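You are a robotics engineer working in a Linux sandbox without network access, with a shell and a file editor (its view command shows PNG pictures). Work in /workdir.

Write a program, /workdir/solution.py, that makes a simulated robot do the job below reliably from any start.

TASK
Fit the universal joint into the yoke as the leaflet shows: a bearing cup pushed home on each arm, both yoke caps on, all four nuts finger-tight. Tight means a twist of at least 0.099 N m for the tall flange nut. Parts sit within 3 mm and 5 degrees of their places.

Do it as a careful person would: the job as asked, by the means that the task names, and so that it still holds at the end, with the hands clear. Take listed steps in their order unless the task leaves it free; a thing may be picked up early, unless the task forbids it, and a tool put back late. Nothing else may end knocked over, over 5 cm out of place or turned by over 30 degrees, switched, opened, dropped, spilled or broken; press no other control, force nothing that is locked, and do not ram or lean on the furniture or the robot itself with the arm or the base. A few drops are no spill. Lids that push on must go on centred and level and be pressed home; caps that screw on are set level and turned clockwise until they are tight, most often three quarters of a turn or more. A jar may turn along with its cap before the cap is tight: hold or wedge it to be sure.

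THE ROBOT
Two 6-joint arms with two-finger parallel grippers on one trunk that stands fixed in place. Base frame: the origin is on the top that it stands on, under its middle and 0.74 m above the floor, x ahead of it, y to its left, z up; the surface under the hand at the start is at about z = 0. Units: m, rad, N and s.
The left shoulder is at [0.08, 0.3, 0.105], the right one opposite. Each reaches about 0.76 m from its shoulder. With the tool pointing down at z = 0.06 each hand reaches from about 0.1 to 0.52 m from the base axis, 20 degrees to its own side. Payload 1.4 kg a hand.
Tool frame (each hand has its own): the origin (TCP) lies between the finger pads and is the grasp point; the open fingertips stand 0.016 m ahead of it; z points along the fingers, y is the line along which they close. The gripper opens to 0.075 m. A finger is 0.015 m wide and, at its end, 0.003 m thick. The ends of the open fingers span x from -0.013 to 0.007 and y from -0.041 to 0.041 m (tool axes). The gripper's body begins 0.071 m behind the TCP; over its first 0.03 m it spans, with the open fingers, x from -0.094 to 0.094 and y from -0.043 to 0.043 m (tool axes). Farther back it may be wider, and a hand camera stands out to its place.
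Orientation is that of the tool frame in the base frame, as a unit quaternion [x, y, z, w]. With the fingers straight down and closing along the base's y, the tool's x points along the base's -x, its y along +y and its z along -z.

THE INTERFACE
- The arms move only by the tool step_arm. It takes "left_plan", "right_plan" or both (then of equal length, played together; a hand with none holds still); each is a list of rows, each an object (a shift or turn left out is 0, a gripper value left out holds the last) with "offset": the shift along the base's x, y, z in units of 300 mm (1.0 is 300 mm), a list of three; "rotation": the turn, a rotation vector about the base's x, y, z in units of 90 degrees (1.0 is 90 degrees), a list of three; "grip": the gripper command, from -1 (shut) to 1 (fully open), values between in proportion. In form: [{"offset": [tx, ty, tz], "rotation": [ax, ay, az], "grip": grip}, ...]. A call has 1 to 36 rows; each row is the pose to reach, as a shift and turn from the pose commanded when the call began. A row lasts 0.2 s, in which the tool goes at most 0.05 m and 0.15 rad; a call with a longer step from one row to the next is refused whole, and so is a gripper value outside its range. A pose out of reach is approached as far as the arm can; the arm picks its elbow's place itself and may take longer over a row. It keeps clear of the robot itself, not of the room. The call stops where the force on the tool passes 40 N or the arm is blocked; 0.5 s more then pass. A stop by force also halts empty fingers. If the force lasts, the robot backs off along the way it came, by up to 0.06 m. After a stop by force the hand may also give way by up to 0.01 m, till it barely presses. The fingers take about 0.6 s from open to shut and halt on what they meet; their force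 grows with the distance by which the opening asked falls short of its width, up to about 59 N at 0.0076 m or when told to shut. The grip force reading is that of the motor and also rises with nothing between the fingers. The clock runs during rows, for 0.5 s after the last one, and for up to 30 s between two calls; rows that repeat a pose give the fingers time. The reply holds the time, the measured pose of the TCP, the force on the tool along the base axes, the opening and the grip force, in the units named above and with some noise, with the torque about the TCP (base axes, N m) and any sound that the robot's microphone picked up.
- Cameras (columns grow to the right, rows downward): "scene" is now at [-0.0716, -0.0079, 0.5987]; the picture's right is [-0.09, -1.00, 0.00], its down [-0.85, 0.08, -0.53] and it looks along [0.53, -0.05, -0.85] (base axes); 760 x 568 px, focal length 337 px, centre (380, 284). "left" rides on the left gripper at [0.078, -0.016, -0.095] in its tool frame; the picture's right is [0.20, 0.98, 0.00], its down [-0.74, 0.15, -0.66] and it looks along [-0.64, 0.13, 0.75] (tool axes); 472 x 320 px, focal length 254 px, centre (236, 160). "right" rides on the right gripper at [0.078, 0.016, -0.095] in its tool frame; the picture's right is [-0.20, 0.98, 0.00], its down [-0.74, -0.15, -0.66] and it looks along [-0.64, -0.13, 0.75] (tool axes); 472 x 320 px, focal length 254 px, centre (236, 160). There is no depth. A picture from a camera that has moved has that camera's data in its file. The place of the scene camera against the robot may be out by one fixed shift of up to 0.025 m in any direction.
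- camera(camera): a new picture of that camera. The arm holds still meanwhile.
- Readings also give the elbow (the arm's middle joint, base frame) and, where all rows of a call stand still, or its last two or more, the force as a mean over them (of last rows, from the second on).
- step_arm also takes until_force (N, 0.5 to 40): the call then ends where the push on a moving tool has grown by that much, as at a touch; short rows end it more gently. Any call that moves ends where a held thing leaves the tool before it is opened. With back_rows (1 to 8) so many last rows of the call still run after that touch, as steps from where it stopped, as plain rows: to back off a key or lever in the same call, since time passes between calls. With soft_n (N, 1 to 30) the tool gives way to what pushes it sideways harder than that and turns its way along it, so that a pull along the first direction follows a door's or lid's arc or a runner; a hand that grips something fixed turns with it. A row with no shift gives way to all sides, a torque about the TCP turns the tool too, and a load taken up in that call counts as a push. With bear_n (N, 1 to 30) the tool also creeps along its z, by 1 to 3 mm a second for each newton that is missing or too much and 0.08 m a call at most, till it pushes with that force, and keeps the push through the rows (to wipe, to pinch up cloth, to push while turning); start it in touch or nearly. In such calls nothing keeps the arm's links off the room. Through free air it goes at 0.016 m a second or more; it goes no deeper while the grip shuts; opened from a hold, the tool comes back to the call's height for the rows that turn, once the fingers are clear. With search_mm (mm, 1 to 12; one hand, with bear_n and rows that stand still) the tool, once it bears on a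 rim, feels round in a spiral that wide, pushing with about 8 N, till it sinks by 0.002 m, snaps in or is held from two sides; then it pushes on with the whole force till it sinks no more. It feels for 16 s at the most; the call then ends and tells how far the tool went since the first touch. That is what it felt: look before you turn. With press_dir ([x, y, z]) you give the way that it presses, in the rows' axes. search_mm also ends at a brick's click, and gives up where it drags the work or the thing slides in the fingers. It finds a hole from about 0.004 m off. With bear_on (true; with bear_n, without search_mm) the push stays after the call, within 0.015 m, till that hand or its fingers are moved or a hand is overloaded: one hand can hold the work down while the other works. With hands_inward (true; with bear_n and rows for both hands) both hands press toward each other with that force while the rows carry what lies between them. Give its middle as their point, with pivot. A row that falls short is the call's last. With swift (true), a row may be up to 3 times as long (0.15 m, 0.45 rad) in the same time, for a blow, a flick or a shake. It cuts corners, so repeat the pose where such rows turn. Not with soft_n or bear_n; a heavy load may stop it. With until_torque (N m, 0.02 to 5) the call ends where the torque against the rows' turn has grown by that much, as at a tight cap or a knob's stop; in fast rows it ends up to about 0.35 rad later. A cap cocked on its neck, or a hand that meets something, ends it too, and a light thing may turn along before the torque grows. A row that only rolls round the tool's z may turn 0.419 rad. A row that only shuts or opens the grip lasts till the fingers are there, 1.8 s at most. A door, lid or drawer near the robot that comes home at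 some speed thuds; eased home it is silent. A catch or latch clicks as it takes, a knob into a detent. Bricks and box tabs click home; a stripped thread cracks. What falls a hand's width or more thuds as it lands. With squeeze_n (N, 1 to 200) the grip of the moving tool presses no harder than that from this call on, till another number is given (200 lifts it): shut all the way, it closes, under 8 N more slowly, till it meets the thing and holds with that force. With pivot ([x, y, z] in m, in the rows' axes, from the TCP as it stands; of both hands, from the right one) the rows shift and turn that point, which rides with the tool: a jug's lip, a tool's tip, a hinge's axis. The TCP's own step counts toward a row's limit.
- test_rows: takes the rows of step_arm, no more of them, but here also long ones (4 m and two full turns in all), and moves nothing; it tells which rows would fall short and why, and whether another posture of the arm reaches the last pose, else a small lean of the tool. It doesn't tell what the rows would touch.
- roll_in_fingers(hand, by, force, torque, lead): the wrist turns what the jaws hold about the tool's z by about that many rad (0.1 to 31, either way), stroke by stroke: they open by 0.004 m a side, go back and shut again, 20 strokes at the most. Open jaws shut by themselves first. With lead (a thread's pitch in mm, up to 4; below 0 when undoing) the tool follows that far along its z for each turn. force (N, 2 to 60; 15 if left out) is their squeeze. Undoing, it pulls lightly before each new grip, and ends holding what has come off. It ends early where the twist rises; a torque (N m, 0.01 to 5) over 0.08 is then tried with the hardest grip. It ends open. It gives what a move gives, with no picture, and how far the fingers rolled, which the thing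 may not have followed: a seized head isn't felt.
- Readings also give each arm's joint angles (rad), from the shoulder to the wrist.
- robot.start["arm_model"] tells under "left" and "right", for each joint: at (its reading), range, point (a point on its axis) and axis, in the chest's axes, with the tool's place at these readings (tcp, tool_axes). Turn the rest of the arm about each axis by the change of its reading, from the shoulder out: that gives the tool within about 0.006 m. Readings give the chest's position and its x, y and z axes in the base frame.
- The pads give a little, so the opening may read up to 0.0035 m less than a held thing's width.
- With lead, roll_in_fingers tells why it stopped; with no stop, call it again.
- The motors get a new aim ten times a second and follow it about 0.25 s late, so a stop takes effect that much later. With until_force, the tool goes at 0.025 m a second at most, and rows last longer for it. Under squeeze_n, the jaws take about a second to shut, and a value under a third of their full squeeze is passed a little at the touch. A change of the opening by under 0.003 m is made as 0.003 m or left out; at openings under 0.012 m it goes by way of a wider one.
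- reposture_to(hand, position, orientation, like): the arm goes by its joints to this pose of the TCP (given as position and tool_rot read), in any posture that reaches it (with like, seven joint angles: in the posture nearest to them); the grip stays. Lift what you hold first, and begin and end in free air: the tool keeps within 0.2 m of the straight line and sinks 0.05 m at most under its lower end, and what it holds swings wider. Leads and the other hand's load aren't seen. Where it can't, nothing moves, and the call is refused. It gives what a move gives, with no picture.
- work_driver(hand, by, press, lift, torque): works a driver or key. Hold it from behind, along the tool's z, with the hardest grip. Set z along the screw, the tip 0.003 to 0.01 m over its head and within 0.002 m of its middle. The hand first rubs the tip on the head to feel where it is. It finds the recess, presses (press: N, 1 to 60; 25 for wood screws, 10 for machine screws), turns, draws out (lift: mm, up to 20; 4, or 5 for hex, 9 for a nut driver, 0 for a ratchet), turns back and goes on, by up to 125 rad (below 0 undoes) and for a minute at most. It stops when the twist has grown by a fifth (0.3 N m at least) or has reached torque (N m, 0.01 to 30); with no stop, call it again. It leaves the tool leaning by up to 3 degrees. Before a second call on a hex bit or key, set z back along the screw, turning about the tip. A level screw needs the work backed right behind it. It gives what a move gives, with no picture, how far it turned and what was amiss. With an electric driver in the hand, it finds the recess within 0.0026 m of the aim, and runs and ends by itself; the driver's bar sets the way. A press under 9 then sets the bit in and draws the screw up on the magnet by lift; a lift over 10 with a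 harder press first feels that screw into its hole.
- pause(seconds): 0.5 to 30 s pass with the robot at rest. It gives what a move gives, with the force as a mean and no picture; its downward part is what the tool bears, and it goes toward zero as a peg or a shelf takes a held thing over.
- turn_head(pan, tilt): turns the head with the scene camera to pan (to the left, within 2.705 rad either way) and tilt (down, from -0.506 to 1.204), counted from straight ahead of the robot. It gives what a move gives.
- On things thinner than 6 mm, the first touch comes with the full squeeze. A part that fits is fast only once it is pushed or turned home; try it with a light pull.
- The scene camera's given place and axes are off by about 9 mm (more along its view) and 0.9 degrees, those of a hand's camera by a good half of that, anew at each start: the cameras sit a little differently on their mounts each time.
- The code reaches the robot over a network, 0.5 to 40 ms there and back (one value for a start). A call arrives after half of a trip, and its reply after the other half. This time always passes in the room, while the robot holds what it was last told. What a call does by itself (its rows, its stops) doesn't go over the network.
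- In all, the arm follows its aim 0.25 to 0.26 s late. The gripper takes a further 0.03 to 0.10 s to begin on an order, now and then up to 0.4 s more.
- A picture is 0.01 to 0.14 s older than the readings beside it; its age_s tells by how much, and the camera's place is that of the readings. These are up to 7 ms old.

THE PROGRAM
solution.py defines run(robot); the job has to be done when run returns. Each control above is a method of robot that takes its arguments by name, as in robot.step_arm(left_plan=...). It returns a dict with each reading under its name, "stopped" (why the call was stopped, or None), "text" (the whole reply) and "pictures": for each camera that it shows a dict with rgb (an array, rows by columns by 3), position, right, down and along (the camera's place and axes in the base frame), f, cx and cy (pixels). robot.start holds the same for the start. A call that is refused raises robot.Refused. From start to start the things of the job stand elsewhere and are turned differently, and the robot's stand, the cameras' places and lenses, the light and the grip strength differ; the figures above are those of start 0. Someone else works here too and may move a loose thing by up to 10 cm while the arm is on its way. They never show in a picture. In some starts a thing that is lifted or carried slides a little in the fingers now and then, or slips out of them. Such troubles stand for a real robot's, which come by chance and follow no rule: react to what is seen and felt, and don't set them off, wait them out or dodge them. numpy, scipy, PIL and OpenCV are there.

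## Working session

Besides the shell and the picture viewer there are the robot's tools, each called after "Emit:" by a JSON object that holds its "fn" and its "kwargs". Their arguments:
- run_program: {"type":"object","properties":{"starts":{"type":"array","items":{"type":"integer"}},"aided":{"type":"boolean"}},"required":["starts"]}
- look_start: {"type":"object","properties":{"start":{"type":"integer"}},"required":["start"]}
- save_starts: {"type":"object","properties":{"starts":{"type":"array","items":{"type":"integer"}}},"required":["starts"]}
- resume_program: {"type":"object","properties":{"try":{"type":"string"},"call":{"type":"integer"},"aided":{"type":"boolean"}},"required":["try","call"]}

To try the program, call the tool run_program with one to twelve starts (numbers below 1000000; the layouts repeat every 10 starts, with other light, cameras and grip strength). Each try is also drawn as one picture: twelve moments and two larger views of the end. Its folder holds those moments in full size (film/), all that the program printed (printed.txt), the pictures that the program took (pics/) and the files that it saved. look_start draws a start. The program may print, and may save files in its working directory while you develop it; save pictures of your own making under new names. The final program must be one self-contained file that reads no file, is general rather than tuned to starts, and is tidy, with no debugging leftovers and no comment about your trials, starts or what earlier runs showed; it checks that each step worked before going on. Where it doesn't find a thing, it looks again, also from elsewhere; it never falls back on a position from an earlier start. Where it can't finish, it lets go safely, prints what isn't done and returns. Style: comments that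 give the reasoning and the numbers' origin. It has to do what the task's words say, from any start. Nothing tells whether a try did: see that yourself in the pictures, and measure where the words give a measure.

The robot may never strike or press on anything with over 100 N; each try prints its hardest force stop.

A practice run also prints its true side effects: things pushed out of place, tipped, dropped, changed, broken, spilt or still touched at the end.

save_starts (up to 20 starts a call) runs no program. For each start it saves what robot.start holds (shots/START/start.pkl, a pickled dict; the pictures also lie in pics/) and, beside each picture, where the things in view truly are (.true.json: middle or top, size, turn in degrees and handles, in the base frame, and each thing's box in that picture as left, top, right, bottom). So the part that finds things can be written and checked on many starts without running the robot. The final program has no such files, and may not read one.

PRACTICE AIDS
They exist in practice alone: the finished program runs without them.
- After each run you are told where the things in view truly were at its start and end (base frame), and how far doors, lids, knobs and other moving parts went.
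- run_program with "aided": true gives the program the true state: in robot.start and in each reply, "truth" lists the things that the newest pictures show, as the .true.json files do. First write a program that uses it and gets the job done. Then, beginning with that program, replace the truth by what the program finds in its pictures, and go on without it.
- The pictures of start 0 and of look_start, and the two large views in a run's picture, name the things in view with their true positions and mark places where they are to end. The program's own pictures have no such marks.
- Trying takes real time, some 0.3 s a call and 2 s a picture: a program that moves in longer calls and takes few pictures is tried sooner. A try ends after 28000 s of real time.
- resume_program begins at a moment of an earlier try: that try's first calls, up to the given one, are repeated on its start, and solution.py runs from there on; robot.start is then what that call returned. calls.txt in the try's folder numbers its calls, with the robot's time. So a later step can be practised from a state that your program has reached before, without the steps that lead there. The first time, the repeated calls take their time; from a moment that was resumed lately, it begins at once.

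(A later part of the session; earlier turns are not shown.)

```bash
cd /workdir && cat src/plan.py src/scout.py
```

```text
# ---------------------------------------------------------------- room to move

class Room:
    """The arms among the things. One works at a time, while the other waits."""

    def __init__(self, hands, bench):
        self.hands, self.bench = hands, bench
        self.failures = []      # (hand, tool pose) where something went wrong

    def frame(self):
        """The robot's standing parts as rods (end, end, radius): the mast that leans back, and the arms' feet.

        They are 5 mm fuller than what the arm's own control keeps clear of, since it ends a move there.
        """
        middle = self.hands[0].chain.base - self.hands[0].told_base
        rods = [(middle, (0, 0, -10), (0, 0, 15), 66), (middle, (6, 0, 82), (-35, 0, 162), 34), (middle, (-111, 0, 0), (-132, 0, 700), 92)]
        for hand in self.hands:
            rods += [(hand.chain.base, (6, -76, 42), (6, 76, 42), 43), (hand.chain.base, (0, 0, 60), (0, 0, 105), 50)]
        return [(origin + np.array(a) * MM, origin + np.array(b) * MM, radius * MM) for origin, a, b, radius in rods]

    def outline(self):
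        """Balls that cover the robot in a picture, with a berth for what is not known of its pose."""
        balls = [(centre, radius + 0.025) for a, b, radius in self.frame() if b[2] < 0.2 for centre in np.linspace(a, b, 3)]
        for hand in self.hands:
            (centres,), radii = hand.balls(hand.joints)
            balls += zip(centres, radii + 0.04)
        return balls

    def clearance(self, hand, joints, width, load=None, without=None):
        """For each posture: the least distance of the arm, its fingers and a load (shape, pose in the hand)."""
        hinges, _, tools = hand.chain.hinges(np.reshape(joints, (-1, 6)))
        centres, radii = hand.balls(joints, width)
        skin = finger_points(width)
        if load:
            skin = np.vstack([skin, carry(load[1], load[0].corners[::1 + len(load[0].corners) // 60])])
        points = np.concatenate([carry_each(tools, skin), centres], 1)
        radii = np.r_[np.zeros(len(skin)), radii]
        room = self.bench.distance(points.reshape(-1, 3), without).reshape(points.shape[:2]) - radii
        some = np.r_[0:len(skin):5, len(skin):len(radii) - 4]       # not the upper arm, which starts in its own foot
        own = [segment_distance(points[:, some], a, b) - radius - radii[some] for a, b, radius in self.frame()]
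        some, shoulder, elbow = some[:-4], hinges[:, 1, None], hinges[:, 2, None]
        own += [segment_distance(points[:, some], shoulder, end) - radius - radii[some] for end, radius in ((shoulder, 0.053), (elbow, 0.038))]
        other = self.hands[hand is self.hands[0]]
        (theirs,), their_radii = other.balls(other.from_motors(other.home))
        other_arm = np.linalg.norm(centres[:, :, None] - theirs, axis=-1) - radii[len(skin):, None] - their_radii - 0.07
        return np.min([room.min(1), other_arm.min((1, 2))] + [distance.min(1) for distance in own], axis=0)

    def waiting_posture(self, hand):
        """A hand that starts near the yoke would be in the other's way: it waits turned outward, where there is room."""
        outward = np.sign(hand.chain.base[1]) * np.eye(6)[0]
        options = np.array([hand.motors + angle * DEG * outward for angle in range(0, 60, 10)])
        free = np.cumprod(self.clearance(hand, options, OPENING)[1:] > 0.012).sum()
        away = np.linalg.norm((hand.chain.tool(options) - self.bench.yoke)[:free + 1, :2, 3], axis=1)
        return options[np.minimum(away, 0.33).argmax()]

    def risk(self, hand, tools, widths, without=None, thorough=True):
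        """What speaks against each tool pose: 1 for a berth of 1.2 mm; infinite where it can't be taken."""
        joints = hand.chain.solve(tools)
        margin, widths = hand.margin(joints), np.broadcast_to(widths, np.shape(tools)[:-2])
        risk = np.where(margin > LIMIT_BERTH, 0.05 / np.maximum(margin, LIMIT_BERTH), np.inf)
        for width in np.unique(widths) if thorough else ():
            some = np.isfinite(risk) & (widths == width)
            if some.any():
                chunks = np.array_split(joints[some], 1 + some.sum() // 500)
                clear = np.concatenate([self.clearance(hand, chunk, width, without=without) for chunk in chunks])
                risk[some] += np.where(clear > 0.4 * MM, 1.2 * MM / np.maximum(clear, 0.4 * MM), np.inf)
        for failed, place in self.failures if thorough else ():
            apart = np.linalg.norm((np.asarray(tools) - place)[..., :3, :] * [0.06, 0.06, 0.06, 1], axis=(-1, -2))
            risk += 1.5 * (failed is hand) * np.exp(-(apart / 0.04) ** 2)
        return risk

    def route(self, hand, goal, width, load, berth):
        """Postures close together, and their clearances, from where the hand is to the goal; or None.

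        The shortest way through random postures near the straight one. A leg is only checked once a
        way uses it. Near the two ends it need not be clearer than they are.
        """
        start, chance = hand.joints, np.random.default_rng(len(self.failures))
        ends = hand.chain.tool(np.array([start, goal]))[:, :3, 3]
        ends_clear = self.clearance(hand, [start, goal], width, load)

        def spare(joints):
            clear = self.clearance(hand, joints, width, load)
            away = np.linalg.norm(hand.chain.tool(joints)[:, None, :3, 3] - ends, axis=-1)
            return clear, clear - np.minimum(berth, (ends_clear - MM + 0.12 * away).min(1))

        shares = np.clip(chance.uniform(-0.5, 1.5, (400, 1)), 0, 1)
        noise = chance.normal(size=(400, 6)) * [0.15, 0.35, 0.35, 0.3, 0.1, 0.15] * chance.uniform(0.1, 1.3, (400, 1))
        raised = hand.chain.solve([pose(z * EZ) @ hand.chain.tool(end) for end in (start, goal) for z in (0.02, 0.05, 0.09)])
        nodes = np.vstack([raised, start + shares * (goal - start) + noise])
        nodes = nodes[hand.margin(nodes) > LIMIT_BERTH]
        nodes = np.vstack([start, goal, nodes[spare(nodes)[1] > 0][:120]])
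        marks = np.c_[nodes * [0.2, 0.15, 0.12, 0.08, 0.08, 0.05], hand.chain.tool(nodes)[:, :3, 3]]
        lengths = np.linalg.norm(marks[:, None] - marks, axis=-1)
        costs, legs = lengths * (1 + 0.5 * lengths) + 0.08, {}
        for _ in range(400):
            total, before = dijkstra(costs, indices=1, return_predecessors=True)
            if not np.isfinite(total[0]):
                break
            a, way = 0, []
            while a != 1:
                b = before[a]
                if (a, b) not in legs:
                    joints = np.linspace(nodes[a], nodes[b], 2 + int(lengths[a, b] / 0.008))[1:]
                    clear, room = spare(joints)
                    if room.min() < 0:
                        costs[a, b] = costs[b, a] = 0       # no leg
                        break
                    legs[a, b] = joints, clear
                way.append(legs[a, b])
                a = b
            else:
                return tuple(np.concatenate(column) for column in zip(*way))
        return None

    def way(self, hand, goal, width, load):
        berth = 0.016 if hand.calibrated else 0.04
        way = self.route(hand, goal, width, load, berth) or self.route(hand, goal, width, load, berth / 2)
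        if way is None:
            raise Trouble("there is no clear way")
        return way

    def follow(self, hand, joints, clear):
        """Go along a way, slowly where things are near."""
        places, rows, last = hand.chain.tool(joints), [], hand.place
        for k in range(len(joints) - 1):
            step, pace = gap(last, places[k + 1]), np.clip(clear[max(k - 3, 0):k + 5].min(), 0.012, 0.042)
            if size(step[:3]) > pace or size(step[3:]) > 0.138:
                rows.append(joints[k])
                last = places[k]
        ending = hand.run(rows + [joints[-1]] * 2)
        if ending:
            raise Trouble(ending)

    def travel(self, hand, goal, width=None, load=None):
        """Go to a posture round all that is in the way. The fingers go to the width as soon as they have room for it."""
        def room_for_fingers(joints):
            return np.min([self.clearance(hand, joints, one) for one in np.linspace(hand.width, width, 5)], axis=0)

        if width is not None and abs(width - hand.width) > 2 * MM:
            if room_for_fingers(hand.joints)[0] < 5 * MM:
                joints, clear = self.way(hand, goal, hand.width, None)
                count = 1 + np.minimum(room_for_fingers(joints), 0.008).argmax()
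                self.follow(hand, joints[:count], clear[:count])
            hand.open_to(width)
        self.follow(hand, *self.way(hand, goal, hand.width, load))

    def views(self, hand, point, distances=(0.17, 0.21, 0.26)):
        """Tool poses whose camera has the point in the clear part of its picture, over the fingers; and costs.

        Near and steep views are best: in a flat one, things hide each other and seem to lie farther off.
        """
        ray = hand.mount[:3, :3] @ unit([0, -math.tan(16 * DEG), 1])
        options = grid(np.arange(0, 360, 20) * DEG, np.arange(-15, 46, 15) * DEG, np.arange(-40, 41, 20) * DEG, distances)
        axes = np.array([hanging(yaw, pitch) @ turn(lean * EX) for yaw, pitch, lean, _ in options])
        tools = np.array([pose(point - R @ (hand.mount[:3, 3] + ray * d), R) for R, d in zip(axes, options[:, 3])])
        costs = self.risk(hand, tools, OPENING, thorough=False) + 8 * (options[:, 3] - distances[0]) + 4 * (1 + (axes @ ray)[:, 2]) ** 2
        index = np.flatnonzero(np.isfinite(costs))
        if len(index):
            spare = self.clearance(hand, hand.chain.solve(tools[index]), OPENING) - (0.008 if hand.calibrated else 0.03)
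            costs[index] += np.where(spare > 0, 0.006 / np.maximum(spare, 1e-4), np.inf)
        return tools[np.isfinite(costs)], costs[np.isfinite(costs)]


# ---------------------------------------------------------------- choosing grasps

HOVER = pose(0.035 * EZ)        # from this far up a part is approached, and so far it is lifted
STOP_COST = 2.5                 # of putting a part down to take it anew
DEAD_COST = 25                  # of a stop from which no way goes on
SPARE, SLACK = 0.014, 0.006     # how much wider than a part the fingers open to take it, and to let it go


class Goal:
    """A place in the yoke. The part comes in against the way out, which is given in the seat's frame.

    Distances along it (mm): at lead the part is still free, within catch it stays when let go, and
    the hand lets go at one of the shorts. On the way in it sways by so many mm along the seat's axes.
    """

    def __init__(self, name, kind, seat, way_out, lead, catch, shorts, sway):
        self.name, self.kind, self.seat, self.way_out = name, kind, seat, np.array(way_out, float)
        self.lead, self.catch, self.shorts, self.sway = lead * MM, catch * MM, np.array(shorts) * MM, np.array(sway) * MM
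        self.thing, self.pushes, self.done = None, 0, False     # the part in this place, once there is one


class Choice:
    """A hand, its pose in the part's frame, and where the part is then: a pose, or a distance short of the seat."""

    def __init__(self, cost, hand=None, grasp=None, width=None, place=None, short=None):
        self.cost, self.hand, self.grasp, self.width, self.place, self.short = cost, hand, grasp, width, place, short


def cheapest(choices):
    return min(choices, key=lambda choice: choice.cost, default=Choice(np.inf))


class Planner:
    """The least risky way of a part to its seat: straight, or by stops on the bench where it is taken anew.

    Stops hand a part over to the other arm, turn it round, or turn it over.
    """

    def __init__(self, room, goal, seat):
        self.room, self.goal, self.kind, self.seat = room, goal, goal.kind, seat
        self.direct = {hand: self.seat_risks(hand, self.kind.grasps).min((0, 2)) for hand in room.hands}
        self.stops, self.ahead = None, self.direct      # for each hand and grasp, the cost still to come

    def risks(self, hand, grasps, place, moves, spare, **options):
        """Risks by move (a level one, of the part at this place), by grasp and by the part's symmetry."""
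        holds = place @ self.kind.symmetries @ grasps.poses[:, None]
        lowest = np.min(holds[..., 2, :] @ np.c_[finger_points(0), np.ones(2 * len(FINGER_SKIN))].T, axis=-1)
        slant = np.abs(holds[..., 2, 1])
        some = (holds[..., 2, 2] < -0.45) & (slant < 0.55) & (lowest > MM + slant * grasps.widths[:, None] / 2)
        widths = np.minimum(grasps.widths + spare, OPENING)[np.nonzero(some)[0]]
        table = np.full((len(moves),) + some.shape, np.inf, np.float32)
        table[:, some] = self.room.risk(hand, np.array(moves)[:, None] @ holds[some], widths, **options)
        return table + 2.5 * slant.astype(np.float32) + grasps.costs[:, None].astype(np.float32) / 2

    def seat_risks(self, hand, grasps):
        goal, out = self.goal, self.seat[:3, :3] @ self.goal.way_out
        risks = self.risks(hand, grasps, self.seat, [pose(out * d) for d in (*goal.shorts, goal.lead)], SLACK)
        on_the_way = np.maximum.accumulate(risks[::-1])[:0:-1]
        return on_the_way + 0.04 * goal.shorts[:, None, None] / MM + 0.4 * (not hand.calibrated)

    def bench_risks(self, hand, grasps, place, without=None):
        return self.risks(hand, grasps, place, [np.eye(4), HOVER], SPARE, without=without).max(0)

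    def pick(self, thing):
        """The grasp to begin with."""
        def best(hand):
            costs = risks[hand] + self.ahead[hand][:, None] + 0.4 * (not hand.calibrated)
            g, s = np.unravel_index(costs.argmin(), costs.shape)
            return Choice(costs[g, s], hand, self.kind.symmetries[s] @ grasps.poses[g], grasps.widths[g])

        grasps = self.kind.grasps
        risks = {hand: self.bench_risks(hand, grasps, thing.place, thing) for hand in self.room.hands}
        if cheapest(map(best, self.room.hands)).cost > STOP_COST + 2:
            self.consider_stops()
        return cheapest(map(best, self.room.hands))

    def consider_stops(self):
        """Clear spots near the yoke, with each rest and yaw; then the cost to come, over up to three stops."""
        if self.stops is not None:
            return
        bench, grasps = self.room.bench, self.kind.grasps
        spots = bench.cells[::12, ::12][(distance_from(bench.labels != GREEN) > self.kind.shape.reach + 0.022)[::12, ::12]]
        spots = spots[np.argsort(np.linalg.norm(spots - bench.yoke[:3, 3], axis=1))][:36] * [1, 1, 0]
        self.stops = [(rest, np.array([lying_at(spot, yaw) for spot in spots for yaw in np.arange(0, period, 30 * DEG)]))
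                      for rest, period in self.kind.rests if len(spots)]
        if not self.stops:
            return
        tables = {hand: [self.stop_risks(hand, grasps.tilted(tilt)) + 4 * abs(tilt) for tilt in self.kind.tilts]
                  for hand in self.room.hands}
        for _ in range(3):
            self.onward = np.min([(tables[hand][0] + self.ahead[hand]).min(1) for hand in tables], axis=0) + STOP_COST
            self.ahead = {hand: np.minimum(self.direct[hand], (np.min(tables[hand], 0) + self.onward[:, None]).min(0))
                          for hand in tables}

    def stop_risks(self, hand, grasps):
        """By stop and grasp, for reach alone."""
        return np.concatenate([self.risks(hand, grasps, rest, moves, SPARE, thorough=False).min(2) + 0.3
                               for rest, moves in self.stops])

    def put(self, hand, grasp, width, aside):
        """Where to bring a part that is held: to its seat, or to a stop. Aside: to a stop in any case."""
        held = Grasps([(grasp, round(width, 3), 0.0)])
        risks = self.seat_risks(hand, held)[:, 0]
        short, s = np.unravel_index(risks.argmin(), risks.shape)
        best = Choice(np.inf if aside else risks[short, s], hand, place=self.kind.symmetries[s], short=self.goal.shorts[short])
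        if best.cost > STOP_COST + 1.5:
            self.consider_stops()
        if not self.stops:
            return best
        places = np.concatenate([moves @ rest for rest, moves in self.stops])
        hopes = np.array([self.stop_risks(hand, held.tilted(tilt))[:, 0] + 4 * abs(tilt) for tilt in self.kind.tilts])
        hopes += np.minimum(self.onward, DEAD_COST)
        for tried, index in enumerate(np.argsort(hopes, axis=None)[:150]):     # now with all that stands near
            t, k = np.unravel_index(index, hopes.shape)
            if hopes[t, k] > best.cost - 0.5 - 0.05 * tried:
                break
            tilt = spin(self.kind.tilts[t] * grasp[:3, 1])
            risks = self.bench_risks(hand, held.tilted(self.kind.tilts[t]), places[k])[0] + 4 * abs(self.kind.tilts[t]) + STOP_COST
            if risks.min() < best.cost:
                cost = risks.min() + min(self.pick(Thing(self.kind, places[k])).cost, DEAD_COST)
                best = cheapest([best, Choice(cost, hand, place=places[k] @ self.kind.symmetries[risks.argmin()] @ tilt)])
        return best


# ---------------------------------------------------------------- finding things

SEARCH_RADIUS = 0.55        # round the yoke; what lies farther off belongs to the next work place


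class Scout:
    """Finds things: first from the head, then from close by with a hand's camera."""

    def __init__(self, robot):
        self.link = Link(robot)
        self.hands = [Hand(self.link, side) for side in ("right", "left")]
        self.busy = None            # the hand that is not parked
        self.errand = None          # that hand, and the pose it was last sent to
        self.held = None            # the part in it; its place is the part's pose in the tool's frame
        self.visits = []            # (point, camera's place) of the close pictures of this search
        self.head_error, self.bench, self.room = np.eye(4), None, None

    # ---- from the head

    def head_picture(self, pan):
        self.link.do("turn_head", pan=pan, tilt=1.1)
        return Picture(self.link.do("camera", camera="scene")["pictures"]["scene"])

    def survey(self):
        """Find the yoke, take it to stand level on the bench, and map what is round it."""
        start = self.link.now["pictures"]
        pictures = [Picture(start["scene"]), self.head_picture(0.6), self.head_picture(-0.9)]
        for picture in pictures + [Picture(start[hand.side]) for hand in self.hands]:
            seen = find_yoke(picture)
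            if seen is not None:
                break
        else:
            raise Trouble("the yoke is nowhere to be seen")
        yoke = lying_at(seen[:3, 3] * [1, 1, 0], heading(seen[:3, 0]))
        if picture in pictures:
            self.head_error = inverse(picture.told) @ yoke @ inverse(seen) @ picture.told
        self.bench = Bench(yoke)
        self.room = Room(self.hands, self.bench)
        pictures = [self.levelled(picture) for picture in pictures]
        self.bench.find_leaflet(pictures, self.room.outline())
        self.bench.find_walls(pictures, self.room.outline())
        for picture in pictures[::-1]:
            self.bench.chart(picture)
        for hand in self.hands:
            hand.home = self.room.waiting_posture(hand)
            if size(hand.home - hand.motors) > DEG:
                hand.run([hand.home] * 2)

    def levelled(self, picture):
        """A head picture with its camera put where the yoke shows it to be."""
        yoke, picture.camera = self.bench.yoke, picture.told @ self.head_error
        match = picture.fit(single(YOKE), yoke, yoke, belief([8, 8, 3], [0.2, 0.2, 1]), self.bench.assembly()[1:],
                            reaches=(8, 6, 4, 3, 2, 2))
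        if match.share > 0.45:
            picture.camera = yoke @ inverse(match.place) @ picture.camera
        return picture

    def rescan(self, point):
        self.bench.chart(self.levelled(self.head_picture(float(np.clip(heading(point + 0.2 * EX), -1.2, 1.2)))))

    # ---- getting about

    def load(self):
        return self.held and (self.held.kind.shape, self.held.place)

    def carried(self, picture):
        return [(self.held.kind.shape, picture.tool @ self.held.place)] if self.held else []

    def park(self):
        if self.busy:
            self.room.travel(self.busy, self.busy.from_motors(self.busy.home), OPENING)
        self.busy = None

    def go(self, hand, tool, width=None):
        if hand is not self.busy:
            self.park()
        self.busy, self.errand, hand.play = hand, (hand, tool), np.zeros(6)
        joints = hand.chain.solve(tool)
        if hand.margin(joints) < 0:
            raise Trouble("the place is out of reach")
        self.room.travel(hand, joints, width, self.load())

    def views(self, hand, point, *distances, without=None):
        """Poses to look at a point from, their costs, and where the camera is in each."""
        tools, costs = self.room.views(hand, point, *distances)
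        eyes = (tools @ hand.mount)[:, :3, 3]
        for shape, place in self.bench.assembly(without) + self.bench.leaflet:
            costs += 3 * shape.hides(carry(inverse(place), point), carry(inverse(place), eyes), 0.002)
        way = np.abs(hand.chain.solve(tools) - hand.joints) @ [0.2, 0.1, 0.1, 0.1, 0.1, 0.15]
        return tools, costs + way + 0.5 * (hand is not self.busy) + 0.7 * (not hand.calibrated), eyes

    def calibrate(self, hand):
        """Sight the yoke from postures as unlike as may be, and fit the arm's errors to that."""
        yoke, tried, sightings, pictures = self.bench.yoke, [], [], []
        other = self.hands[hand is self.hands[0]]
        while len(sightings) < 6 and len(tried) < 12:
            tools, costs, _ = self.views(hand, carry(yoke, 0.04 * EZ), (0.22, 0.26, 0.3))
            if not len(tools):
                break
            joints = hand.chain.solve(tools)
            if tried:
                apart = np.linalg.norm((joints[:, None] - tried) * [2, 1, 1, 1, 1, 0.3], axis=-1)
                costs = 0.4 * costs - apart.min(1)
            tried.append(joints[costs.argmin()])
            self.go(hand, tools[costs.argmin()], OPENING)
            picture = hand.look(mend_mount=len(tried) < 4)
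            match = sight_yoke(picture, yoke, self.bench.assembly()[1:], rough=len(sightings) < 3)
            if match.share > 0.5:
                sightings.append((picture.motors, inverse(picture.camera) @ match.place))
                picture.camera = yoke @ inverse(sightings[-1][1])
                pictures.append(picture)
                misses = hand.calibrate(yoke, sightings, other if other.calibrated else None)
        if len(sightings) < 3 or np.median(misses) > 2 * MM:
            raise Trouble(f"the {hand.side} hand gets no clear sight of the yoke")
        hand.calibrated = True
        if not other.calibrated:
            other.chain.base = other.told_base + hand.chain.base - hand.told_base
        for picture in pictures:
            self.bench.chart(picture)

    def look(self, hand):
        """A hand's picture, tied to the yoke where enough of that shows from close by. Wrong fits stay under 0.6."""
        picture, yoke = hand.look(), self.bench.yoke
        picture.tied = False
        if size(picture.camera[:3, 3] - yoke[:3, 3]) < 0.33:
            expected = picture.tool @ inverse(hand.chain.tool(hand.joints - hand.play)) @ yoke      # by the motors alone
            match = sight_yoke(picture, expected, self.bench.assembly()[1:] + self.carried(picture))
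            picture.tied = match.share > 0.62 and match.count > 40
            if picture.tied:
                hand.correct(picture, yoke, match.place)
        return picture

    def visit(self, point, without=None, across=None):
        """A close picture of a point from a side that is new, and across a direction; None if no hand gets there."""
        options = []
        for hand in self.hands:
            tools, costs, eyes = self.views(hand, point, without=without)
            for before, eye in self.visits:
                costs += 2 * (size(before - point) < 0.04) * np.exp(-((eyes - eye) ** 2).sum(1) / 0.1 ** 2)
            if across is not None:
                costs += 3 * (unit(eyes - point) @ across) ** 2
            options += [Choice(cost, hand, place=tool) for cost, tool in zip(costs, tools)]
        best = cheapest(options)
        if best.hand and not best.hand.calibrated:
            self.calibrate(best.hand)
            return self.visit(point, without, across)
        self.visits.append((point, (best.place @ best.hand.mount)[:3, 3] if best.hand else point))
        if best.hand is None:
            return None
        self.go(best.hand, best.place, OPENING)
        return self.look(best.hand)

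    # ---- searching

    def doubt(self, points):
        """What speaks against looking at each point: its distance from the yoke, and earlier looks."""
        away = np.linalg.norm(points[..., :2] - self.bench.yoke[:2, 3], axis=-1)
        before = sum(np.exp(-((points - point)[..., :2] ** 2).sum(-1) / 0.03 ** 2) for point, _ in self.visits)
        return np.where(away < SEARCH_RADIUS, 1.5 * away + 1.5 * before, np.inf)

    def find(self, kind, hint):
        """A loose part of this kind. The likeliest blobs come first, then a look from the head, then what was hidden."""
        bench, self.visits = self.bench, []
        for attempt in range(30):
            known = [thing for thing in bench.loose if thing.kind is kind]
            if known:
                return min(known, key=lambda thing: size(thing.place[:3, 3] - hint))
            if attempt % 4 == 2:
                self.rescan(hint)
            if attempt == 18:
                bench.forget(bench.yoke[:3, 3], SEARCH_RADIUS)
            glimpses = [(misfit + self.doubt(point), point) for point, misfit in bench.glimpses(kind)]
            cost, point = min(glimpses, key=lambda entry: entry[0], default=(np.inf, None))
            if cost > 1.9 + 0.1 * attempt:
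                hidden = bench.hiding_places()
                if not len(hidden):
                    continue
                point = hidden[np.argmin(self.doubt(hidden) + 3 * np.linalg.norm(hidden - hint, axis=1))]
            picture = self.visit(point)
            if picture is not None:
                self.take_in(picture, point)
        raise DeadEnd(f"no {kind.name} is to be found")

    def take_in(self, picture, point):
        """Chart a close picture and name the blob that is nearest to the point."""
        self.bench.chart(picture)
        blobs = [middle for middle, _ in self.bench.glimpses(NUTS) if size((middle - point)[:2]) < 0.04]
        thing = self.bench.identify(picture, min(blobs, key=lambda middle: size(middle - point), default=point))
        if thing:
            self.bench.enter(thing)
```

```bash
cd /workdir && cat src/bench.py src/dbg.py; cat tools/x.sh tools/lg.sh tools/sub.py
```

```text
# ---------------------------------------------------------------- the bench

CELL = 0.004
MAP_CORNER, MAP_CELLS = np.array([-0.5, -1.0]), (350, 500)      # all that the arms can reach
UNSEEN, GREEN, WOOD, PLATE, DARK, LIGHT = range(6)              # the last two: something lies there
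AXIS = pose(AXIS_HEIGHT * MM * EZ)


def opened(mask, pixels):
    """The mask without what is narrower than so many pixels."""
    return cv2.morphologyEx(mask.astype(np.uint8), cv2.MORPH_OPEN, np.ones((pixels, pixels), np.uint8)) > 0


def grown(mask, pixels):
    return cv2.dilate(mask.astype(np.uint8), np.ones((2 * pixels + 1,) * 2, np.uint8)) > 0


def distance_from(mask):
    """Each cell's distance from the marked ones, below 0 among them."""
    outside, inside = (cv2.distanceTransform(m.astype(np.uint8), cv2.DIST_L2, 5) for m in (~mask, mask))
    return np.clip(outside - inside, -500, 500) * CELL


def nearest_value(values, known):
    """For each cell, the value of the nearest known one."""
    return values[tuple(ndimage.distance_transform_edt(~known, return_distances=False, return_indices=True))]


def column_distance(beside, above):
    return np.hypot(np.maximum(beside, 0), np.maximum(above, 0)) + np.minimum(np.maximum(beside, above), 0)


def settled(place, before):
    """A part that has slid and turned on the bench to about this place has kept its height and its tilt."""
    step = gap(before, place)
    return nudged(before, step * [1, 1, 0, 0, 0, 1])


class Thing:
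    def __init__(self, kind, place):
        self.kind, self.place = kind, place


class Bench:
    """What stands and lies round the robot, as the pictures have shown it.

    All places count from the yoke as the scene camera first showed it; each hand is tied to that.
    """

    def __init__(self, yoke):
        self.yoke, self.leaflet = yoke, []
        self.fitted, self.loose = [], []        # things in the yoke, and those that were seen from close by
        self.cells = np.dstack([*(np.indices(MAP_CELLS) * CELL + MAP_CORNER[:, None, None]),
                                np.full(MAP_CELLS, BOARD_TOP * MM)])
        self.labels = np.full(MAP_CELLS, UNSEEN, np.uint8)
        self.top, self.walls = np.ones(MAP_CELLS, bool), np.zeros(MAP_CELLS, bool)
        self.layers = []

    def index(self, points):
        return tuple(np.clip(((points[..., :2] - MAP_CORNER) / CELL + 0.5).astype(int), 0, np.array(MAP_CELLS) - 1).T)

    def near(self, point, radius):
        return np.linalg.norm(self.cells[..., :2] - point[:2], axis=-1) < radius

    def assembly(self, without=None):
        return [(YOKE, self.yoke)] + [(thing.kind.shape, thing.place) for thing in self.fitted if thing is not without]

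    def sample(self, picture, image):
        """An image's value at each cell; 0 where the cell is out of view or seen too flatly."""
        offsets = self.cells - picture.camera[:3, 3]
        values = cv2.remap(image.astype(np.uint8), picture.project(self.cells).astype(np.float32), None, cv2.INTER_NEAREST)
        return values * (np.linalg.norm(offsets, axis=-1) < -2.6 * offsets[..., 2]) * (offsets @ picture.camera[:3, 2] > 0.02)

    # ---- tall things

    def gather(self, pictures, test, hidden, robot):
        """For each cell: 1 where a test of its pixel holds, -1 where it does not, 0 where no picture shows it."""
        found = np.zeros(MAP_CELLS, np.uint8)
        for picture in pictures:
            values = self.sample(picture, (1 + test(picture)) * ~picture.cover(hidden, 0.012, robot))
            found = np.where(found > 0, found, values)
        return np.array([0, -1, 1], np.float32)[found]

    def find_leaflet(self, pictures, robot):
        """Its foot is a straight edge, 420 mm long, that faces the yoke and has bench past both ends."""
        bare = self.gather(pictures, lambda picture: picture.map("ground") > -0.2, self.assembly(), robot)
        around, best = self.cells[..., :2] - self.yoke[:2, 3], 0.5
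        away, window = np.linalg.norm(around, axis=-1), np.dstack(np.indices((131, 131)) - 65) * CELL / MM
        for yaw in np.arange(-180, 0, 2) * DEG:
            u, v = np.moveaxis(window @ turn(yaw * EZ)[:2, :2], 2, 0)
            zones = [(abs(u) < 205) & (abs(v - 14) < 12), (abs(u) < 205) & (abs(v + 14) < 12),
                     (abs(abs(u) - 228) < 14) & (abs(v - 10) < 8)]
            kernel = sum(share * zone / zone.sum() for share, zone in zip((-0.4, 0.3, 0.3), zones))
            scores = cv2.filter2D(bare, -1, kernel) * (away < 0.42) * (around @ turn(yaw * EZ)[:2, 1] > 0.7 * away)
            if scores.max() > best:
                best, foot = scores.max(), self.cells[np.unravel_index(scores.argmax(), MAP_CELLS)] * [1, 1, 0]
                self.leaflet = [(LEAFLET, lying_at(foot, yaw) @ pose(-LEAFLET.corners[:, 1].min() * EY))]

    def find_walls(self, pictures, robot):
        """Whatever else is wide and pale is taken to be tall. The floor is browner than the walls."""
        def is_pale(picture):
            tint = cv2.blur(picture.tint, (7, 7))
            return (np.abs(tint[..., 0] - 0.08) < 0.115) & (tint[..., 1] < -0.12) & (picture.light > 0.45)

        green = opened(self.gather(pictures, lambda picture: picture.like("green") > 0.5, self.leaflet, robot) > 0, 8)
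        outline = cv2.convexHull(cv2.findNonZero(green.astype(np.uint8)))
        self.top = cv2.fillConvexPoly(np.zeros(MAP_CELLS, np.uint8), outline, 1) > 0
        pale = self.gather(pictures, is_pale, self.assembly() + self.leaflet, robot)
        beyond = nearest_value(pale, (pale != 0) & ~grown(self.top, 5)) > 0
        self.walls = opened(np.where(self.top, pale > 0, beyond), 16)
        self.refresh()

    # ---- low things

    def chart(self, picture):
        """Enter what a picture shows: bare bench, and blobs small enough to be a part."""
        grounds = np.array([picture.like("green", 1.3), picture.like("wood"), picture.like("blue")])
        labels = (GREEN + grounds.argmax(0)).astype(np.uint8)
        # Bright metal mirrors the colour it lies on, but it stands out from the light around it.
        pixels_a_mm = picture.f * MM / picture.camera[2, 3]
        usual = cv2.medianBlur(np.clip(picture.light * 80, 0, 255).astype(np.uint8), 2 * int(20 * pixels_a_mm) + 1) / 80
        odd = (grounds.max(0) < 0.3) | (picture.light < 0.3) | (np.abs(picture.light - usual) > 0.3 * usual + 0.05)
        stroke = max(2, int(2.5 * pixels_a_mm))
        odd = ~opened(~opened(odd, 2), stroke)
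        upper = Shape()
        upper.pieces = YOKE.pieces[1:]      # a part may lie on the plate
        hidden = picture.cover([(upper, self.yoke)] + self.assembly()[1:], 0.002) | picture.cover(self.leaflet, 0.006)
        known = picture.cover([(thing.kind.shape, thing.place) for thing in self.loose], 0.006)
        cut = picture.cover(picture.fingers(), 0.002)
        cut[:2], cut[-2:], cut[:, :2], cut[:, -2:] = True, True, True, True
        count, blobs, boxes, middles = cv2.connectedComponentsWithStats(
            opened(odd & ~hidden & ~known & ~cut, stroke + 1).astype(np.uint8))
        depths = carry(inverse(picture.camera), picture.on_level(middles, 0.008))[:, 2]
        unsure = boxes[:, 2:4].max(1) * depths / picture.f > 0.11      # the spider is the widest part, 77 mm
        unsure[blobs[grown(cut, 2)]], unsure[0] = True, False
        labels[blobs > 0] = np.where(picture.light < 0.75, DARK, LIGHT)[blobs > 0]
        labels[hidden | known | cut | grown(unsure[blobs], stroke)] = UNSEEN
        seen = self.sample(picture, labels)
        self.labels = np.where(seen > 0, seen, self.labels)
        self.refresh()

    def clear_round(self, thing):
        """From now on the thing's own shape stands for it, and for its blob."""
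        close = self.near(thing.place[:3, 3], thing.kind.shape.reach + 0.03)
        close[close] = thing.kind.shape.distance(carry(inverse(thing.place), self.cells[close])) < 0.02
        self.labels[close] = nearest_value(self.labels, np.isin(self.labels, (GREEN, WOOD, PLATE)))[close]
        self.refresh()

    def enter(self, thing):
        self.loose = [other for other in self.loose if size((other.place - thing.place)[:3, 3]) > 0.012] + [thing]
        self.clear_round(thing)

    def forget(self, point, radius):
        """What lies there is no longer known; the board is taken to be where it was."""
        self.labels[self.near(point, radius) & (self.labels != WOOD)] = UNSEEN
        self.refresh()

    def hiding_places(self):
        """Points of the bench that no picture has shown, and that nothing is known to stand on."""
        points = self.cells[::4, ::4][(opened(self.labels == UNSEEN, 4) & self.top & ~self.walls)[::4, ::4]]
        for shape, place in self.assembly() + self.leaflet:
            points = points[shape.distance(carry(inverse(place), points + 0.004 * EZ)) > 0.006]
        return points

    def refresh(self):
        """Distances from the walls, from the board, and from where a part does or may lie (27 mm at most)."""
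        low = opened(self.labels == UNSEEN, 3) | (self.labels >= DARK)
        self.layers = [(distance_from(self.walls) - 0.015, 9.0), (distance_from(low), 0.027),
                       (distance_from(opened(self.labels == WOOD, 4)), BOARD_TOP * MM)]

    def footing(self, picture, shape, place):
        """A part's pose moved along the line of sight to the height of what shows round its foot."""
        ray, lowest = (place - picture.camera)[:3, 3], carry(place, shape.corners)[:, 2].min()
        moved = {top: pose(ray * (top * MM - lowest) / ray[2]) @ place for top in (0, BOARD_TOP, PLATE_TOP)}
        if (np.abs((inverse(self.yoke) @ moved[PLATE_TOP])[:2, 3]) < YOKE.pieces[0][0].max(0)[:2] + MM).all():
            return moved[PLATE_TOP]
        ring = circle([*moved[BOARD_TOP][:2, 3], BOARD_TOP * MM], EZ, shape.reach + MM, 48)
        x, y = picture.project(ring[picture.visible(ring, self.assembly() + [(shape, moved[BOARD_TOP])])]).astype(int).T
        return moved[BOARD_TOP if picture.like("wood")[y, x].sum() > picture.like("green")[y, x].sum() else 0]

    def glimpses(self, kind):
        """Each blob's middle, and how unlike that kind of part it is."""
        count, blobs = cv2.connectedComponents(grown((self.labels >= DARK) & self.top, 1).astype(np.uint8))
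        for k in range(1, count):
            cells = (blobs == k) & (self.labels >= DARK)
            if cells.sum() >= 4:
                light = np.mean(self.labels[cells] == LIGHT)
                shade = light if kind is CAPS else max(0.0, 1 - 4 * light)
                yield self.cells[cells].mean(0), abs(math.log(cells.sum() * CELL ** 2 / kind.area)) + 1.5 * shade

    def locate(self, picture, kind, place, radius, tilts=()):
        """The merit and the match of a loose part that lies within so many metres of a pose.

        Above 1 the part is there. A large part counts for more, as its edges are less likely to fit by chance.
        """
        pieces, others, ray = single(kind.shape), self.assembly(), (place - picture.camera)[:3, 3]
        turns = [angle * DEG * EZ for angle in (-4, 0, 4)] + list(tilts)
        places = [nudged(place, np.r_[unit(ray) * depth * MM, vector]) for depth in (-4, 0, 4) for vector in turns]
        for _, start in picture.search(pieces, places, 2 + int(radius * picture.f / size(ray)), others, alone=True)[:1]:
            tilt = 10 if len(tilts) else 0.7
            match = picture.fit(pieces, start, pose(place[:3, 3], start[:3, :3]), belief([20, 20, 2.5], [tilt, tilt, 5]), others)
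            score = picture.slide(picture.template(pieces, match.place, others, alone=True), 0)[0]
            if match.count > 30:
                return match.share + score + 0.11 * math.log(kind.area / NUTS.area), match
        return 0.0, None

    def identify(self, picture, point):
        """The part that a close picture shows at about this point, or None. It may lean on something."""
        pixel, guesses = picture.project(point), []
        radius = int(0.022 * picture.f / size(point - picture.camera[:3, 3]))
        for kind in KINDS:
            found = []
            for rest, period in kind.rests:
                foot = picture.on_level(pixel, rest[2, 3] + 0.004) - rest[2, 3] * EZ     # between bench and board
                places = [lying_at(foot, yaw) @ rest for yaw in np.arange(0, period, 10 * DEG)]
                found += picture.search(single(kind.shape), places, radius, self.assembly(), alone=True)[:2]
            for _, start in sorted(found, key=lambda entry: -entry[0])[:4]:
                start = self.footing(picture, kind.shape, start)
                merit, match = self.locate(picture, kind, start, 0.003)
                if match:       # a part that is half hidden, or a lying nut, is a few lines that many things have
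                    merit -= 0.5 * np.mean(~picture.visible(carry(start, kind.shape.corners), self.assembly()))
                    merit -= 0.15 * (kind is NUTS and abs(start[2, 2]) < 0.5)
                    guesses.append((merit, kind, settled(match.place, start)))
        merit, kind, place = max(guesses, key=lambda guess: guess[0], default=(0, None, None))
        if 0.6 < merit < 1.25:
            tilts = np.vstack([circle((0, 0, 0), EZ, angle * DEG, 8) for angle in (20, 40)])
            leaning, match = self.locate(picture, kind, place, 0.006, tilts)
            if leaning > max(merit, 1) + 0.2:
                merit, place = leaning, self.footing(picture, kind.shape, match.place)
        return Thing(kind, place) if merit > 1 else None

    # ---- room

    def distance(self, points, without=None):
        """How far each point is from the bench and from all on it. What is known less well counts as nearer."""
        room, cells = points[:, 2].copy(), self.index(points)
        for beside, top in self.layers:
            room = np.minimum(room, column_distance(beside[cells], points[:, 2] - top))
        solids = [(*solid, 0.0) for solid in self.assembly(without)] + [(*solid, 0.008) for solid in self.leaflet]
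        for thing in self.loose:
            if thing is not without:
                solids.append((thing.kind.shape, thing.place, 0.002))
            if thing.kind is CUPS and thing.place[2, 3] > 0.019:
                solids.append((CRADLE, lying_at(thing.place[:3, 3], heading(thing.place[:3, 0])), 0.0))
        for shape, place, doubt in solids:
            near = np.flatnonzero(np.linalg.norm(points - place[:3, 3], axis=1) - shape.reach - doubt < np.minimum(room, 0.09))
            room[near] = np.minimum(room[near], shape.distance(carry(inverse(place), points[near])) - doubt)
        return room


def find_yoke(picture):
    """The best match of the yoke round any yellow blob (its rest for the spider), or None."""
    _, _, boxes, middles = cv2.connectedComponentsWithStats((picture.like("yellow", 1.3) > 0.4).astype(np.uint8))
    found = []
    for middle in middles[1:][boxes[1:, 4] > 30]:
        point = picture.on_level(middle, (AXIS_HEIGHT - 12) * MM) * [1, 1, 0]
        if size(point) < 0.6:
            found += picture.search(single(YOKE), [lying_at(point, yaw * DEG) for yaw in range(-180, 0, 6)], 8)[:1]
    score, start = max(found, key=lambda entry: entry[0], default=(0, None))
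    if score < 0.12:
        return None
    return picture.fit(single(YOKE), start, start, belief([20, 20, 15], [0.5, 0.5, 10]), reaches=(4, 3, 3, 2, 2)).place


def sight_yoke(picture, yoke, others, rough=False):
    """The yoke as a hand's picture shows it. The hand is off by a few mm; if rough, by up to 6 degrees and 20 mm."""
    depths, angles, pixels, firmness, reaches = (((-20, -10, 0, 10, 20), (-6, 0, 6), 70, belief(20, 4), (10, 8, 6, 4, 3, 2, 2))
                                                 if rough else ((-4, 0, 4), (0,), 16, belief(3, 0.5), (3, 3, 2, 2)))
    places = [pose(picture.camera[:3, 2] * depth * MM) @ yoke @ spin(angle * DEG * EZ) for depth in depths for angle in angles]
    starts = [start for _, start in picture.search(single(YOKE), places, pixels, others, level=False)[:len(places) // 2 + 1][:3]]
    return max((picture.fit(single(YOKE), start, yoke, firmness, others, reaches) for start in starts or [yoke]),
               key=lambda match: match.share)


# ---- development only: logs, overlays, checkpoints
import time as _time, traceback as _tb, builtins as _bi
class _P(_pk.Pickler):
    def persistent_id(s,o):
        if o is s.robot: return ('robot',)
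        if isinstance(o,type) and globals().get(o.__name__) is o and o.__module__==__name__: return ('g',o.__name__)
        if isinstance(o,(Shape,Kind)):
            for k in ('YOKE','SPIDER','CUP','CAP','NUT','CRADLE','LEAFLET','SPIDERS','CUPS','CAPS','NUTS'):
                if globals()[k] is o: return ('g',k)
            for k,v in FINGERS.items():
                if v is o: return ('f',k)
class _U(_pk.Unpickler):
    def persistent_load(s,i): return s.robot if i[0]=='robot' else globals()[i[1]] if i[0]=='g' else FINGERS[i[1]]
CALLS=[0];_F=[None];_T0=_time.time();_cur=[None]
_out=open('log.txt','w')
def log(*a): _bi.print(f'[{CALLS[0]}]',*a,file=_out,flush=True)
def print(*a): log('PRINT',*a); _bi.print(*a)
def keep(f):
    import gzip
    f.link.rgb=f.link.shot=None; pl,f.planner=f.planner,None; pics=f.link.now.pop('pictures',None); cells=f.bench.cells; f.bench.cells=None; lay=f.bench.layers; f.bench.layers=None
    with gzip.open(f'ck_{CALLS[0]:04d}.pkl','wb') as o:
        p=_P(o);p.robot=f.link.robot;p.dump((CALLS[0],f))
    f.planner=pl; f.bench.cells=cells; f.bench.layers=lay
    if pics: f.link.now['pictures']=pics
def restore(path,robot):
    import gzip
    with gzip.open(path,'rb') as o:
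        u=_U(o);u.robot=robot;CALLS[0],f=u.load()
    f.bench.cells=Bench(f.bench.yoke).cells; f.bench.refresh(); _F[0]=f
    return f
def _name(sh): return next((k for k in ('YOKE','SPIDER','CUP','CAP','NUT') if globals()[k] is sh),'fingers')
def _flush():
    c=_cur[0]
    if c is None: return
    n,pic,rgb,fits,tag=c; _cur[0]=None
    items=[(sh,pic.camera@T) for sh,(T,m) in fits.items()]
    im=draw(pic,items,2,rgb=rgb); cv2.putText(im,f'{n} {tag} '+' '.join(f'{_name(sh)[:3]}{m.share:.2f}' for sh,(T,m) in fits.items()),(3,20),0,0.8,(255,255,0),2)
    cv2.imwrite(f'd{n:04d}.jpg',im[:,:,::-1],[1,88])
_do=Link.do;_tag=['']
def _logged(self,control,**k):
    r=_do(self,control,**k);CALLS[0]+=1
    if control=='camera': self.shot=dict(r['pictures'][k['camera']]); self.rgb=self.shot['rgb']
    else:
        extra=[l for l in r['text'].split('\n') if l and not l.startswith(('left_','right_','chest','head','t:','left joints allow','right joints allow','stops so far'))]
        if extra or r['stopped']: log('   ',control,r['stopped'],extra)
    return r
Link.do=_logged
_look=Hand.look
def _look2(self,*a,**k):
    _flush(); pic=_look(self,*a,**k); _cur[0]=(CALLS[0],pic,self.link.rgb,{},self.side[0]+' '+_tag[0])
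    with open(f'p{CALLS[0]:04d}.pkl','wb') as o: _pk.dump(dict(side=self.side,camera=pic.camera,tool=pic.tool,mount=self.mount,width=self.width,tint=pic.bench_tint,truth=self.link.now.get('truth'),motors=pic.motors,shot={**self.link.shot,'rgb':cv2.imencode('.png',self.link.rgb)[1]}),o)
    return pic
Hand.look=_look2
_fit=Picture.fit
def _fit2(self,pieces,start,expected,*a,**k):
    m=_fit(self,pieces,start,expected,*a,**k); c=_cur[0]
    if c and c[1] is self and len(pieces)==1:
        sh=pieces[0][0]
        if sh not in c[3] or m.share>c[3][sh][1].share: c[3][sh]=(inverse(self.camera)@m.place,m)
        if _tag[0] not in ('take_in','confirm') or sh is YOKE:
            e=AXIS if sh is YOKE else np.eye(4)
            if not(sh is YOKE and _tag[0]=='calibrate'): log(f'      fit {_name(sh)} {m.share:.2f} n{m.count}',g6(expected@e,m.place@e))
    return m
Picture.fit=_fit2
_LAY={0:(0.225,-0.12),1:(0.225,-0.12),2:(0.274,-0.095),3:(0.227,-0.193),4:(0.275,-0.045),5:(0.275,-0.045),7:(0.275,-0.045),8:(0.275,-0.045),6:(0.225,-0.195),9:(0.275,-0.145)}
def _shift(f):
    y=f.bench.yoke[:2,3]; return np.r_[y-min(map(np.array,_LAY.values()),key=lambda p:size(p-y)),0]
def true_near(f,name,p):
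    ts=[t for t in f.link.now.get('truth') or [] if t['name'].endswith(name)]
    if not ts: return ''
    t=min(ts,key=lambda t:size(t['centre']+_shift(f)-p))
    return f"truth {fmt((t['centre']+_shift(f)-p)*1e3,0)} y{t['yaw']} t{t['tilt']}"
def yo(T): return p6(inverse(_F[0].bench.yoke)@T)
def _d(x):
    if isinstance(x,Hand): return x.side
    if isinstance(x,Goal): return x.name
    if isinstance(x,Kind): return x.name
    if isinstance(x,Thing): return f'{x.kind.name}{p6(x.place)} '+true_near(_F[0],x.kind.name,x.place[:3,3])
    if isinstance(x,Choice): return f'Choice({x.cost:.1f} {x.hand and x.hand.side} w={x.width} short={x.short} '+(f'grasp{p6(x.grasp)}' if x.grasp is not None else '')+(f' place{p6(x.place)}' if x.place is not None else '')+')'
    if isinstance(x,np.ndarray): return p6(x) if x.shape==(4,4) else fmt(x*1e3) if x.size<=12 else 'array'
    if isinstance(x,float): return f'{x:.4f}'
    return '' if isinstance(x,(Picture,list)) or x is None else str(x)
def trace(cls,name,tag=False,after=None,before=None,args=True):
    old=getattr(cls,name)
    def new(self,*a,**k):
        t=_time.process_time(); was=_tag[0]
        if before: before(self,*a)
        if tag: _tag[0]=name; log(f'> {name}',*map(_d,a),f't={_F[0].link.now["t"]} real={_time.time()-_T0:.0f}')
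        try: r=old(self,*a,**k)
        finally: _tag[0]=was
        if not tag: log(f'   {name}',*(map(_d,a) if args else ()),'->',_d(r),f'({_time.process_time()-t:.1f}s)',after(self,r,*a) if after else '')
        elif after: log(f'< {name}',after(self,r,*a))
        return r
    setattr(cls,name,new)
def _state(h,*a): return f'at{p6(h.place)} w={h.width*1e3:.1f} g={h.reading("gripper_force")} F={h.reading("ft_force")} M={h.reading("torque")}'
def _map(f,*a): cv2.imwrite(f'm{CALLS[0]:04d}.png',mapimg(f.bench)[0:660,50:950,::-1]); return ''
for _n in ('pick','put','finish'): trace(Fitter,_n,True,before=lambda f,*a:keep(f))
for _n in ('insert','put_down','push','screw','check','visit','rescan','park','achieve','line_up'): trace(Fitter,_n,True)
trace(Fitter,'work_in',True,after=lambda f,r,*a:_d(r))
trace(Fitter,'survey',True,after=lambda f,r:_map(f)+p6(f.bench.yoke)+' leaflet '+' '.join(p6(T) for _,T in f.bench.leaflet))
trace(Fitter,'take_in',True,after=_map);trace(Fitter,'confirm',True)
trace(Fitter,'calibrate',True,after=lambda f,r,h:_map(f)+f'errors {fmt(h.errors/DEG)} base {fmt((h.chain.base-h.told_base)*1e3)} true {fmt(_shift(f)*1e3)} mount {g6(h.told_mount,h.mount)} {h.mount_share:.2f}')
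trace(Bench,'identify');trace(Planner,'pick');trace(Planner,'put',args=False);trace(Fitter,'find')
def _merit(cls,name,fn):
    old=getattr(cls,name)
    def new(*a,**k):
        r=old(*a,**k); fn(r,*a); return r
    setattr(cls,name,new)
_merit(Bench,'locate',lambda r,*a:_tag[0]=='pick' and log(f'      locate merit {r[0]:.2f}'))
_merit(Picture,'shows_through',lambda r,pic,sh,T,others:log(f'      through {r:.2f} score {pic.slide(pic.template(single(sh),T,others),0)[0]:.2f} along {abs(unit((T-pic.camera)[:3,3])@_F[0].way_out):.2f}'))
trace(Fitter,'relocate',args=False,after=lambda f,r,pic,t,*a:true_near(f,t.kind.name,r[:3,3]))
def _rel(f,T): return fmt(((T-f.seat)[:3,3]@f.seat[:3,:3])*1e3)
trace(Fitter,'watch',args=False,after=lambda f,r:f'{"" if r.tied else "UNTIED "}held{g6(f.taken,f.held.place)} off seat{_rel(f,r.tool@f.held.place)} '+true_near(f,f.held.kind.name,(r.tool@f.held.place)[:3,3]))
trace(Fitter,'measure',args=False,after=lambda f,r,*a:('' if r is None else f'off seat{_rel(f,r)} ')+true_near(f,f.goal.kind.name,(f.seat if r is None else r)[:3,3]))
trace(Hand,'glide',args=False,after=lambda h,r,*a:f'miss{g6(a[-1],h.place)} '+_state(h))
trace(Hand,'open_to',after=_state);trace(Hand,'press',args=False,after=lambda h,r,*a:f'{size(a[1]):.1f}N miss{g6(a[0],h.place)} '+_state(h))
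trace(Room,'travel',args=False,after=lambda s,r,h,q,*a:f'{h.side} miss{g6(h.chain.tool(q),h.place)} q={fmt(h.joints/DEG,0)} '+_state(h))
_run0=Hand.run
def _run2(h,*a,**k):
    q=h.joints; r=_run0(h,*a,**k)
    if 'until_torque' in k: log(f'   turn {r} by {(h.joints[5]-q[5])/DEG:.0f}',_state(h))
    return r
Hand.run=_run2
_init=Fitter.__init__
def _init2(f,robot):
    if RESUME: f.__dict__.update(restore(RESUME,robot).__dict__); f.link.now.update(robot.start)
    else: _init(f,robot)
    _F[0]=f
Fitter.__init__=_init2
_achieve=Fitter.achieve
def _achieve2(f,g):
    if f.goals.index(g)>=UNTIL: raise Trouble('enough')
    _achieve(f,g)
Fitter.achieve=_achieve2
_run=run
def run(robot):
    try: _run(robot)
    except Exception: print(_tb.format_exc())
    _flush(); log('end t',_F[0].link.now['t'],f'real {_time.time()-_T0:.0f} cpu {_time.process_time():.0f}')
#!/bin/bash
# x.sh [until] [checkpoint] -> development build ; x.sh final -> clean build
cd /workdir; M="src/geo.py src/parts.py src/vision.py src/kinds.py src/arm.py src/bench.py src/plan.py src/scout.py src/job.py"
if [ "$1" = final ]; then tools/mk.sh $M; exit; fi
echo -e "\nUNTIL=${1:-99};RESUME='${2:+/workdir/$2}'" > v/cfg.py
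tools/mk.sh $M src/draw.py v/cfg.py src/dbg.py $3
#!/bin/bash
# lg.sh RUNDIR lo hi [pattern to drop]
grep -v "${4:-^\[[0-9]*\]       fit}" /workdir/runs/$1*/log.txt | grep -v "step_arm None ..stops so far[^,]*,[^,]*$" | sed 's/ at\[[^]]*\]//' | awk -F'[][]' -v a=$2 -v b=$3 '$2>=a && $2<=b' | cut -c1-${W:-190}
def sub(path,*pairs):
    s=open('/workdir/src/'+path+'.py').read()
    for a,b in pairs:
        assert s.count(a)==1,(path,a,s.count(a))
        s=s.replace(a,b)
    open('/workdir/src/'+path+'.py','w').write(s)
def between(path,start,end,new):
    s=open('/workdir/src/'+path+'.py').read(); assert s.count(start)==1,(start,s.count(start))
    a=s.index(start); b=s.index(end,a+1) if end else len(s)
    open('/workdir/src/'+path+'.py','w').write(s[:a]+new+s[b:])
```

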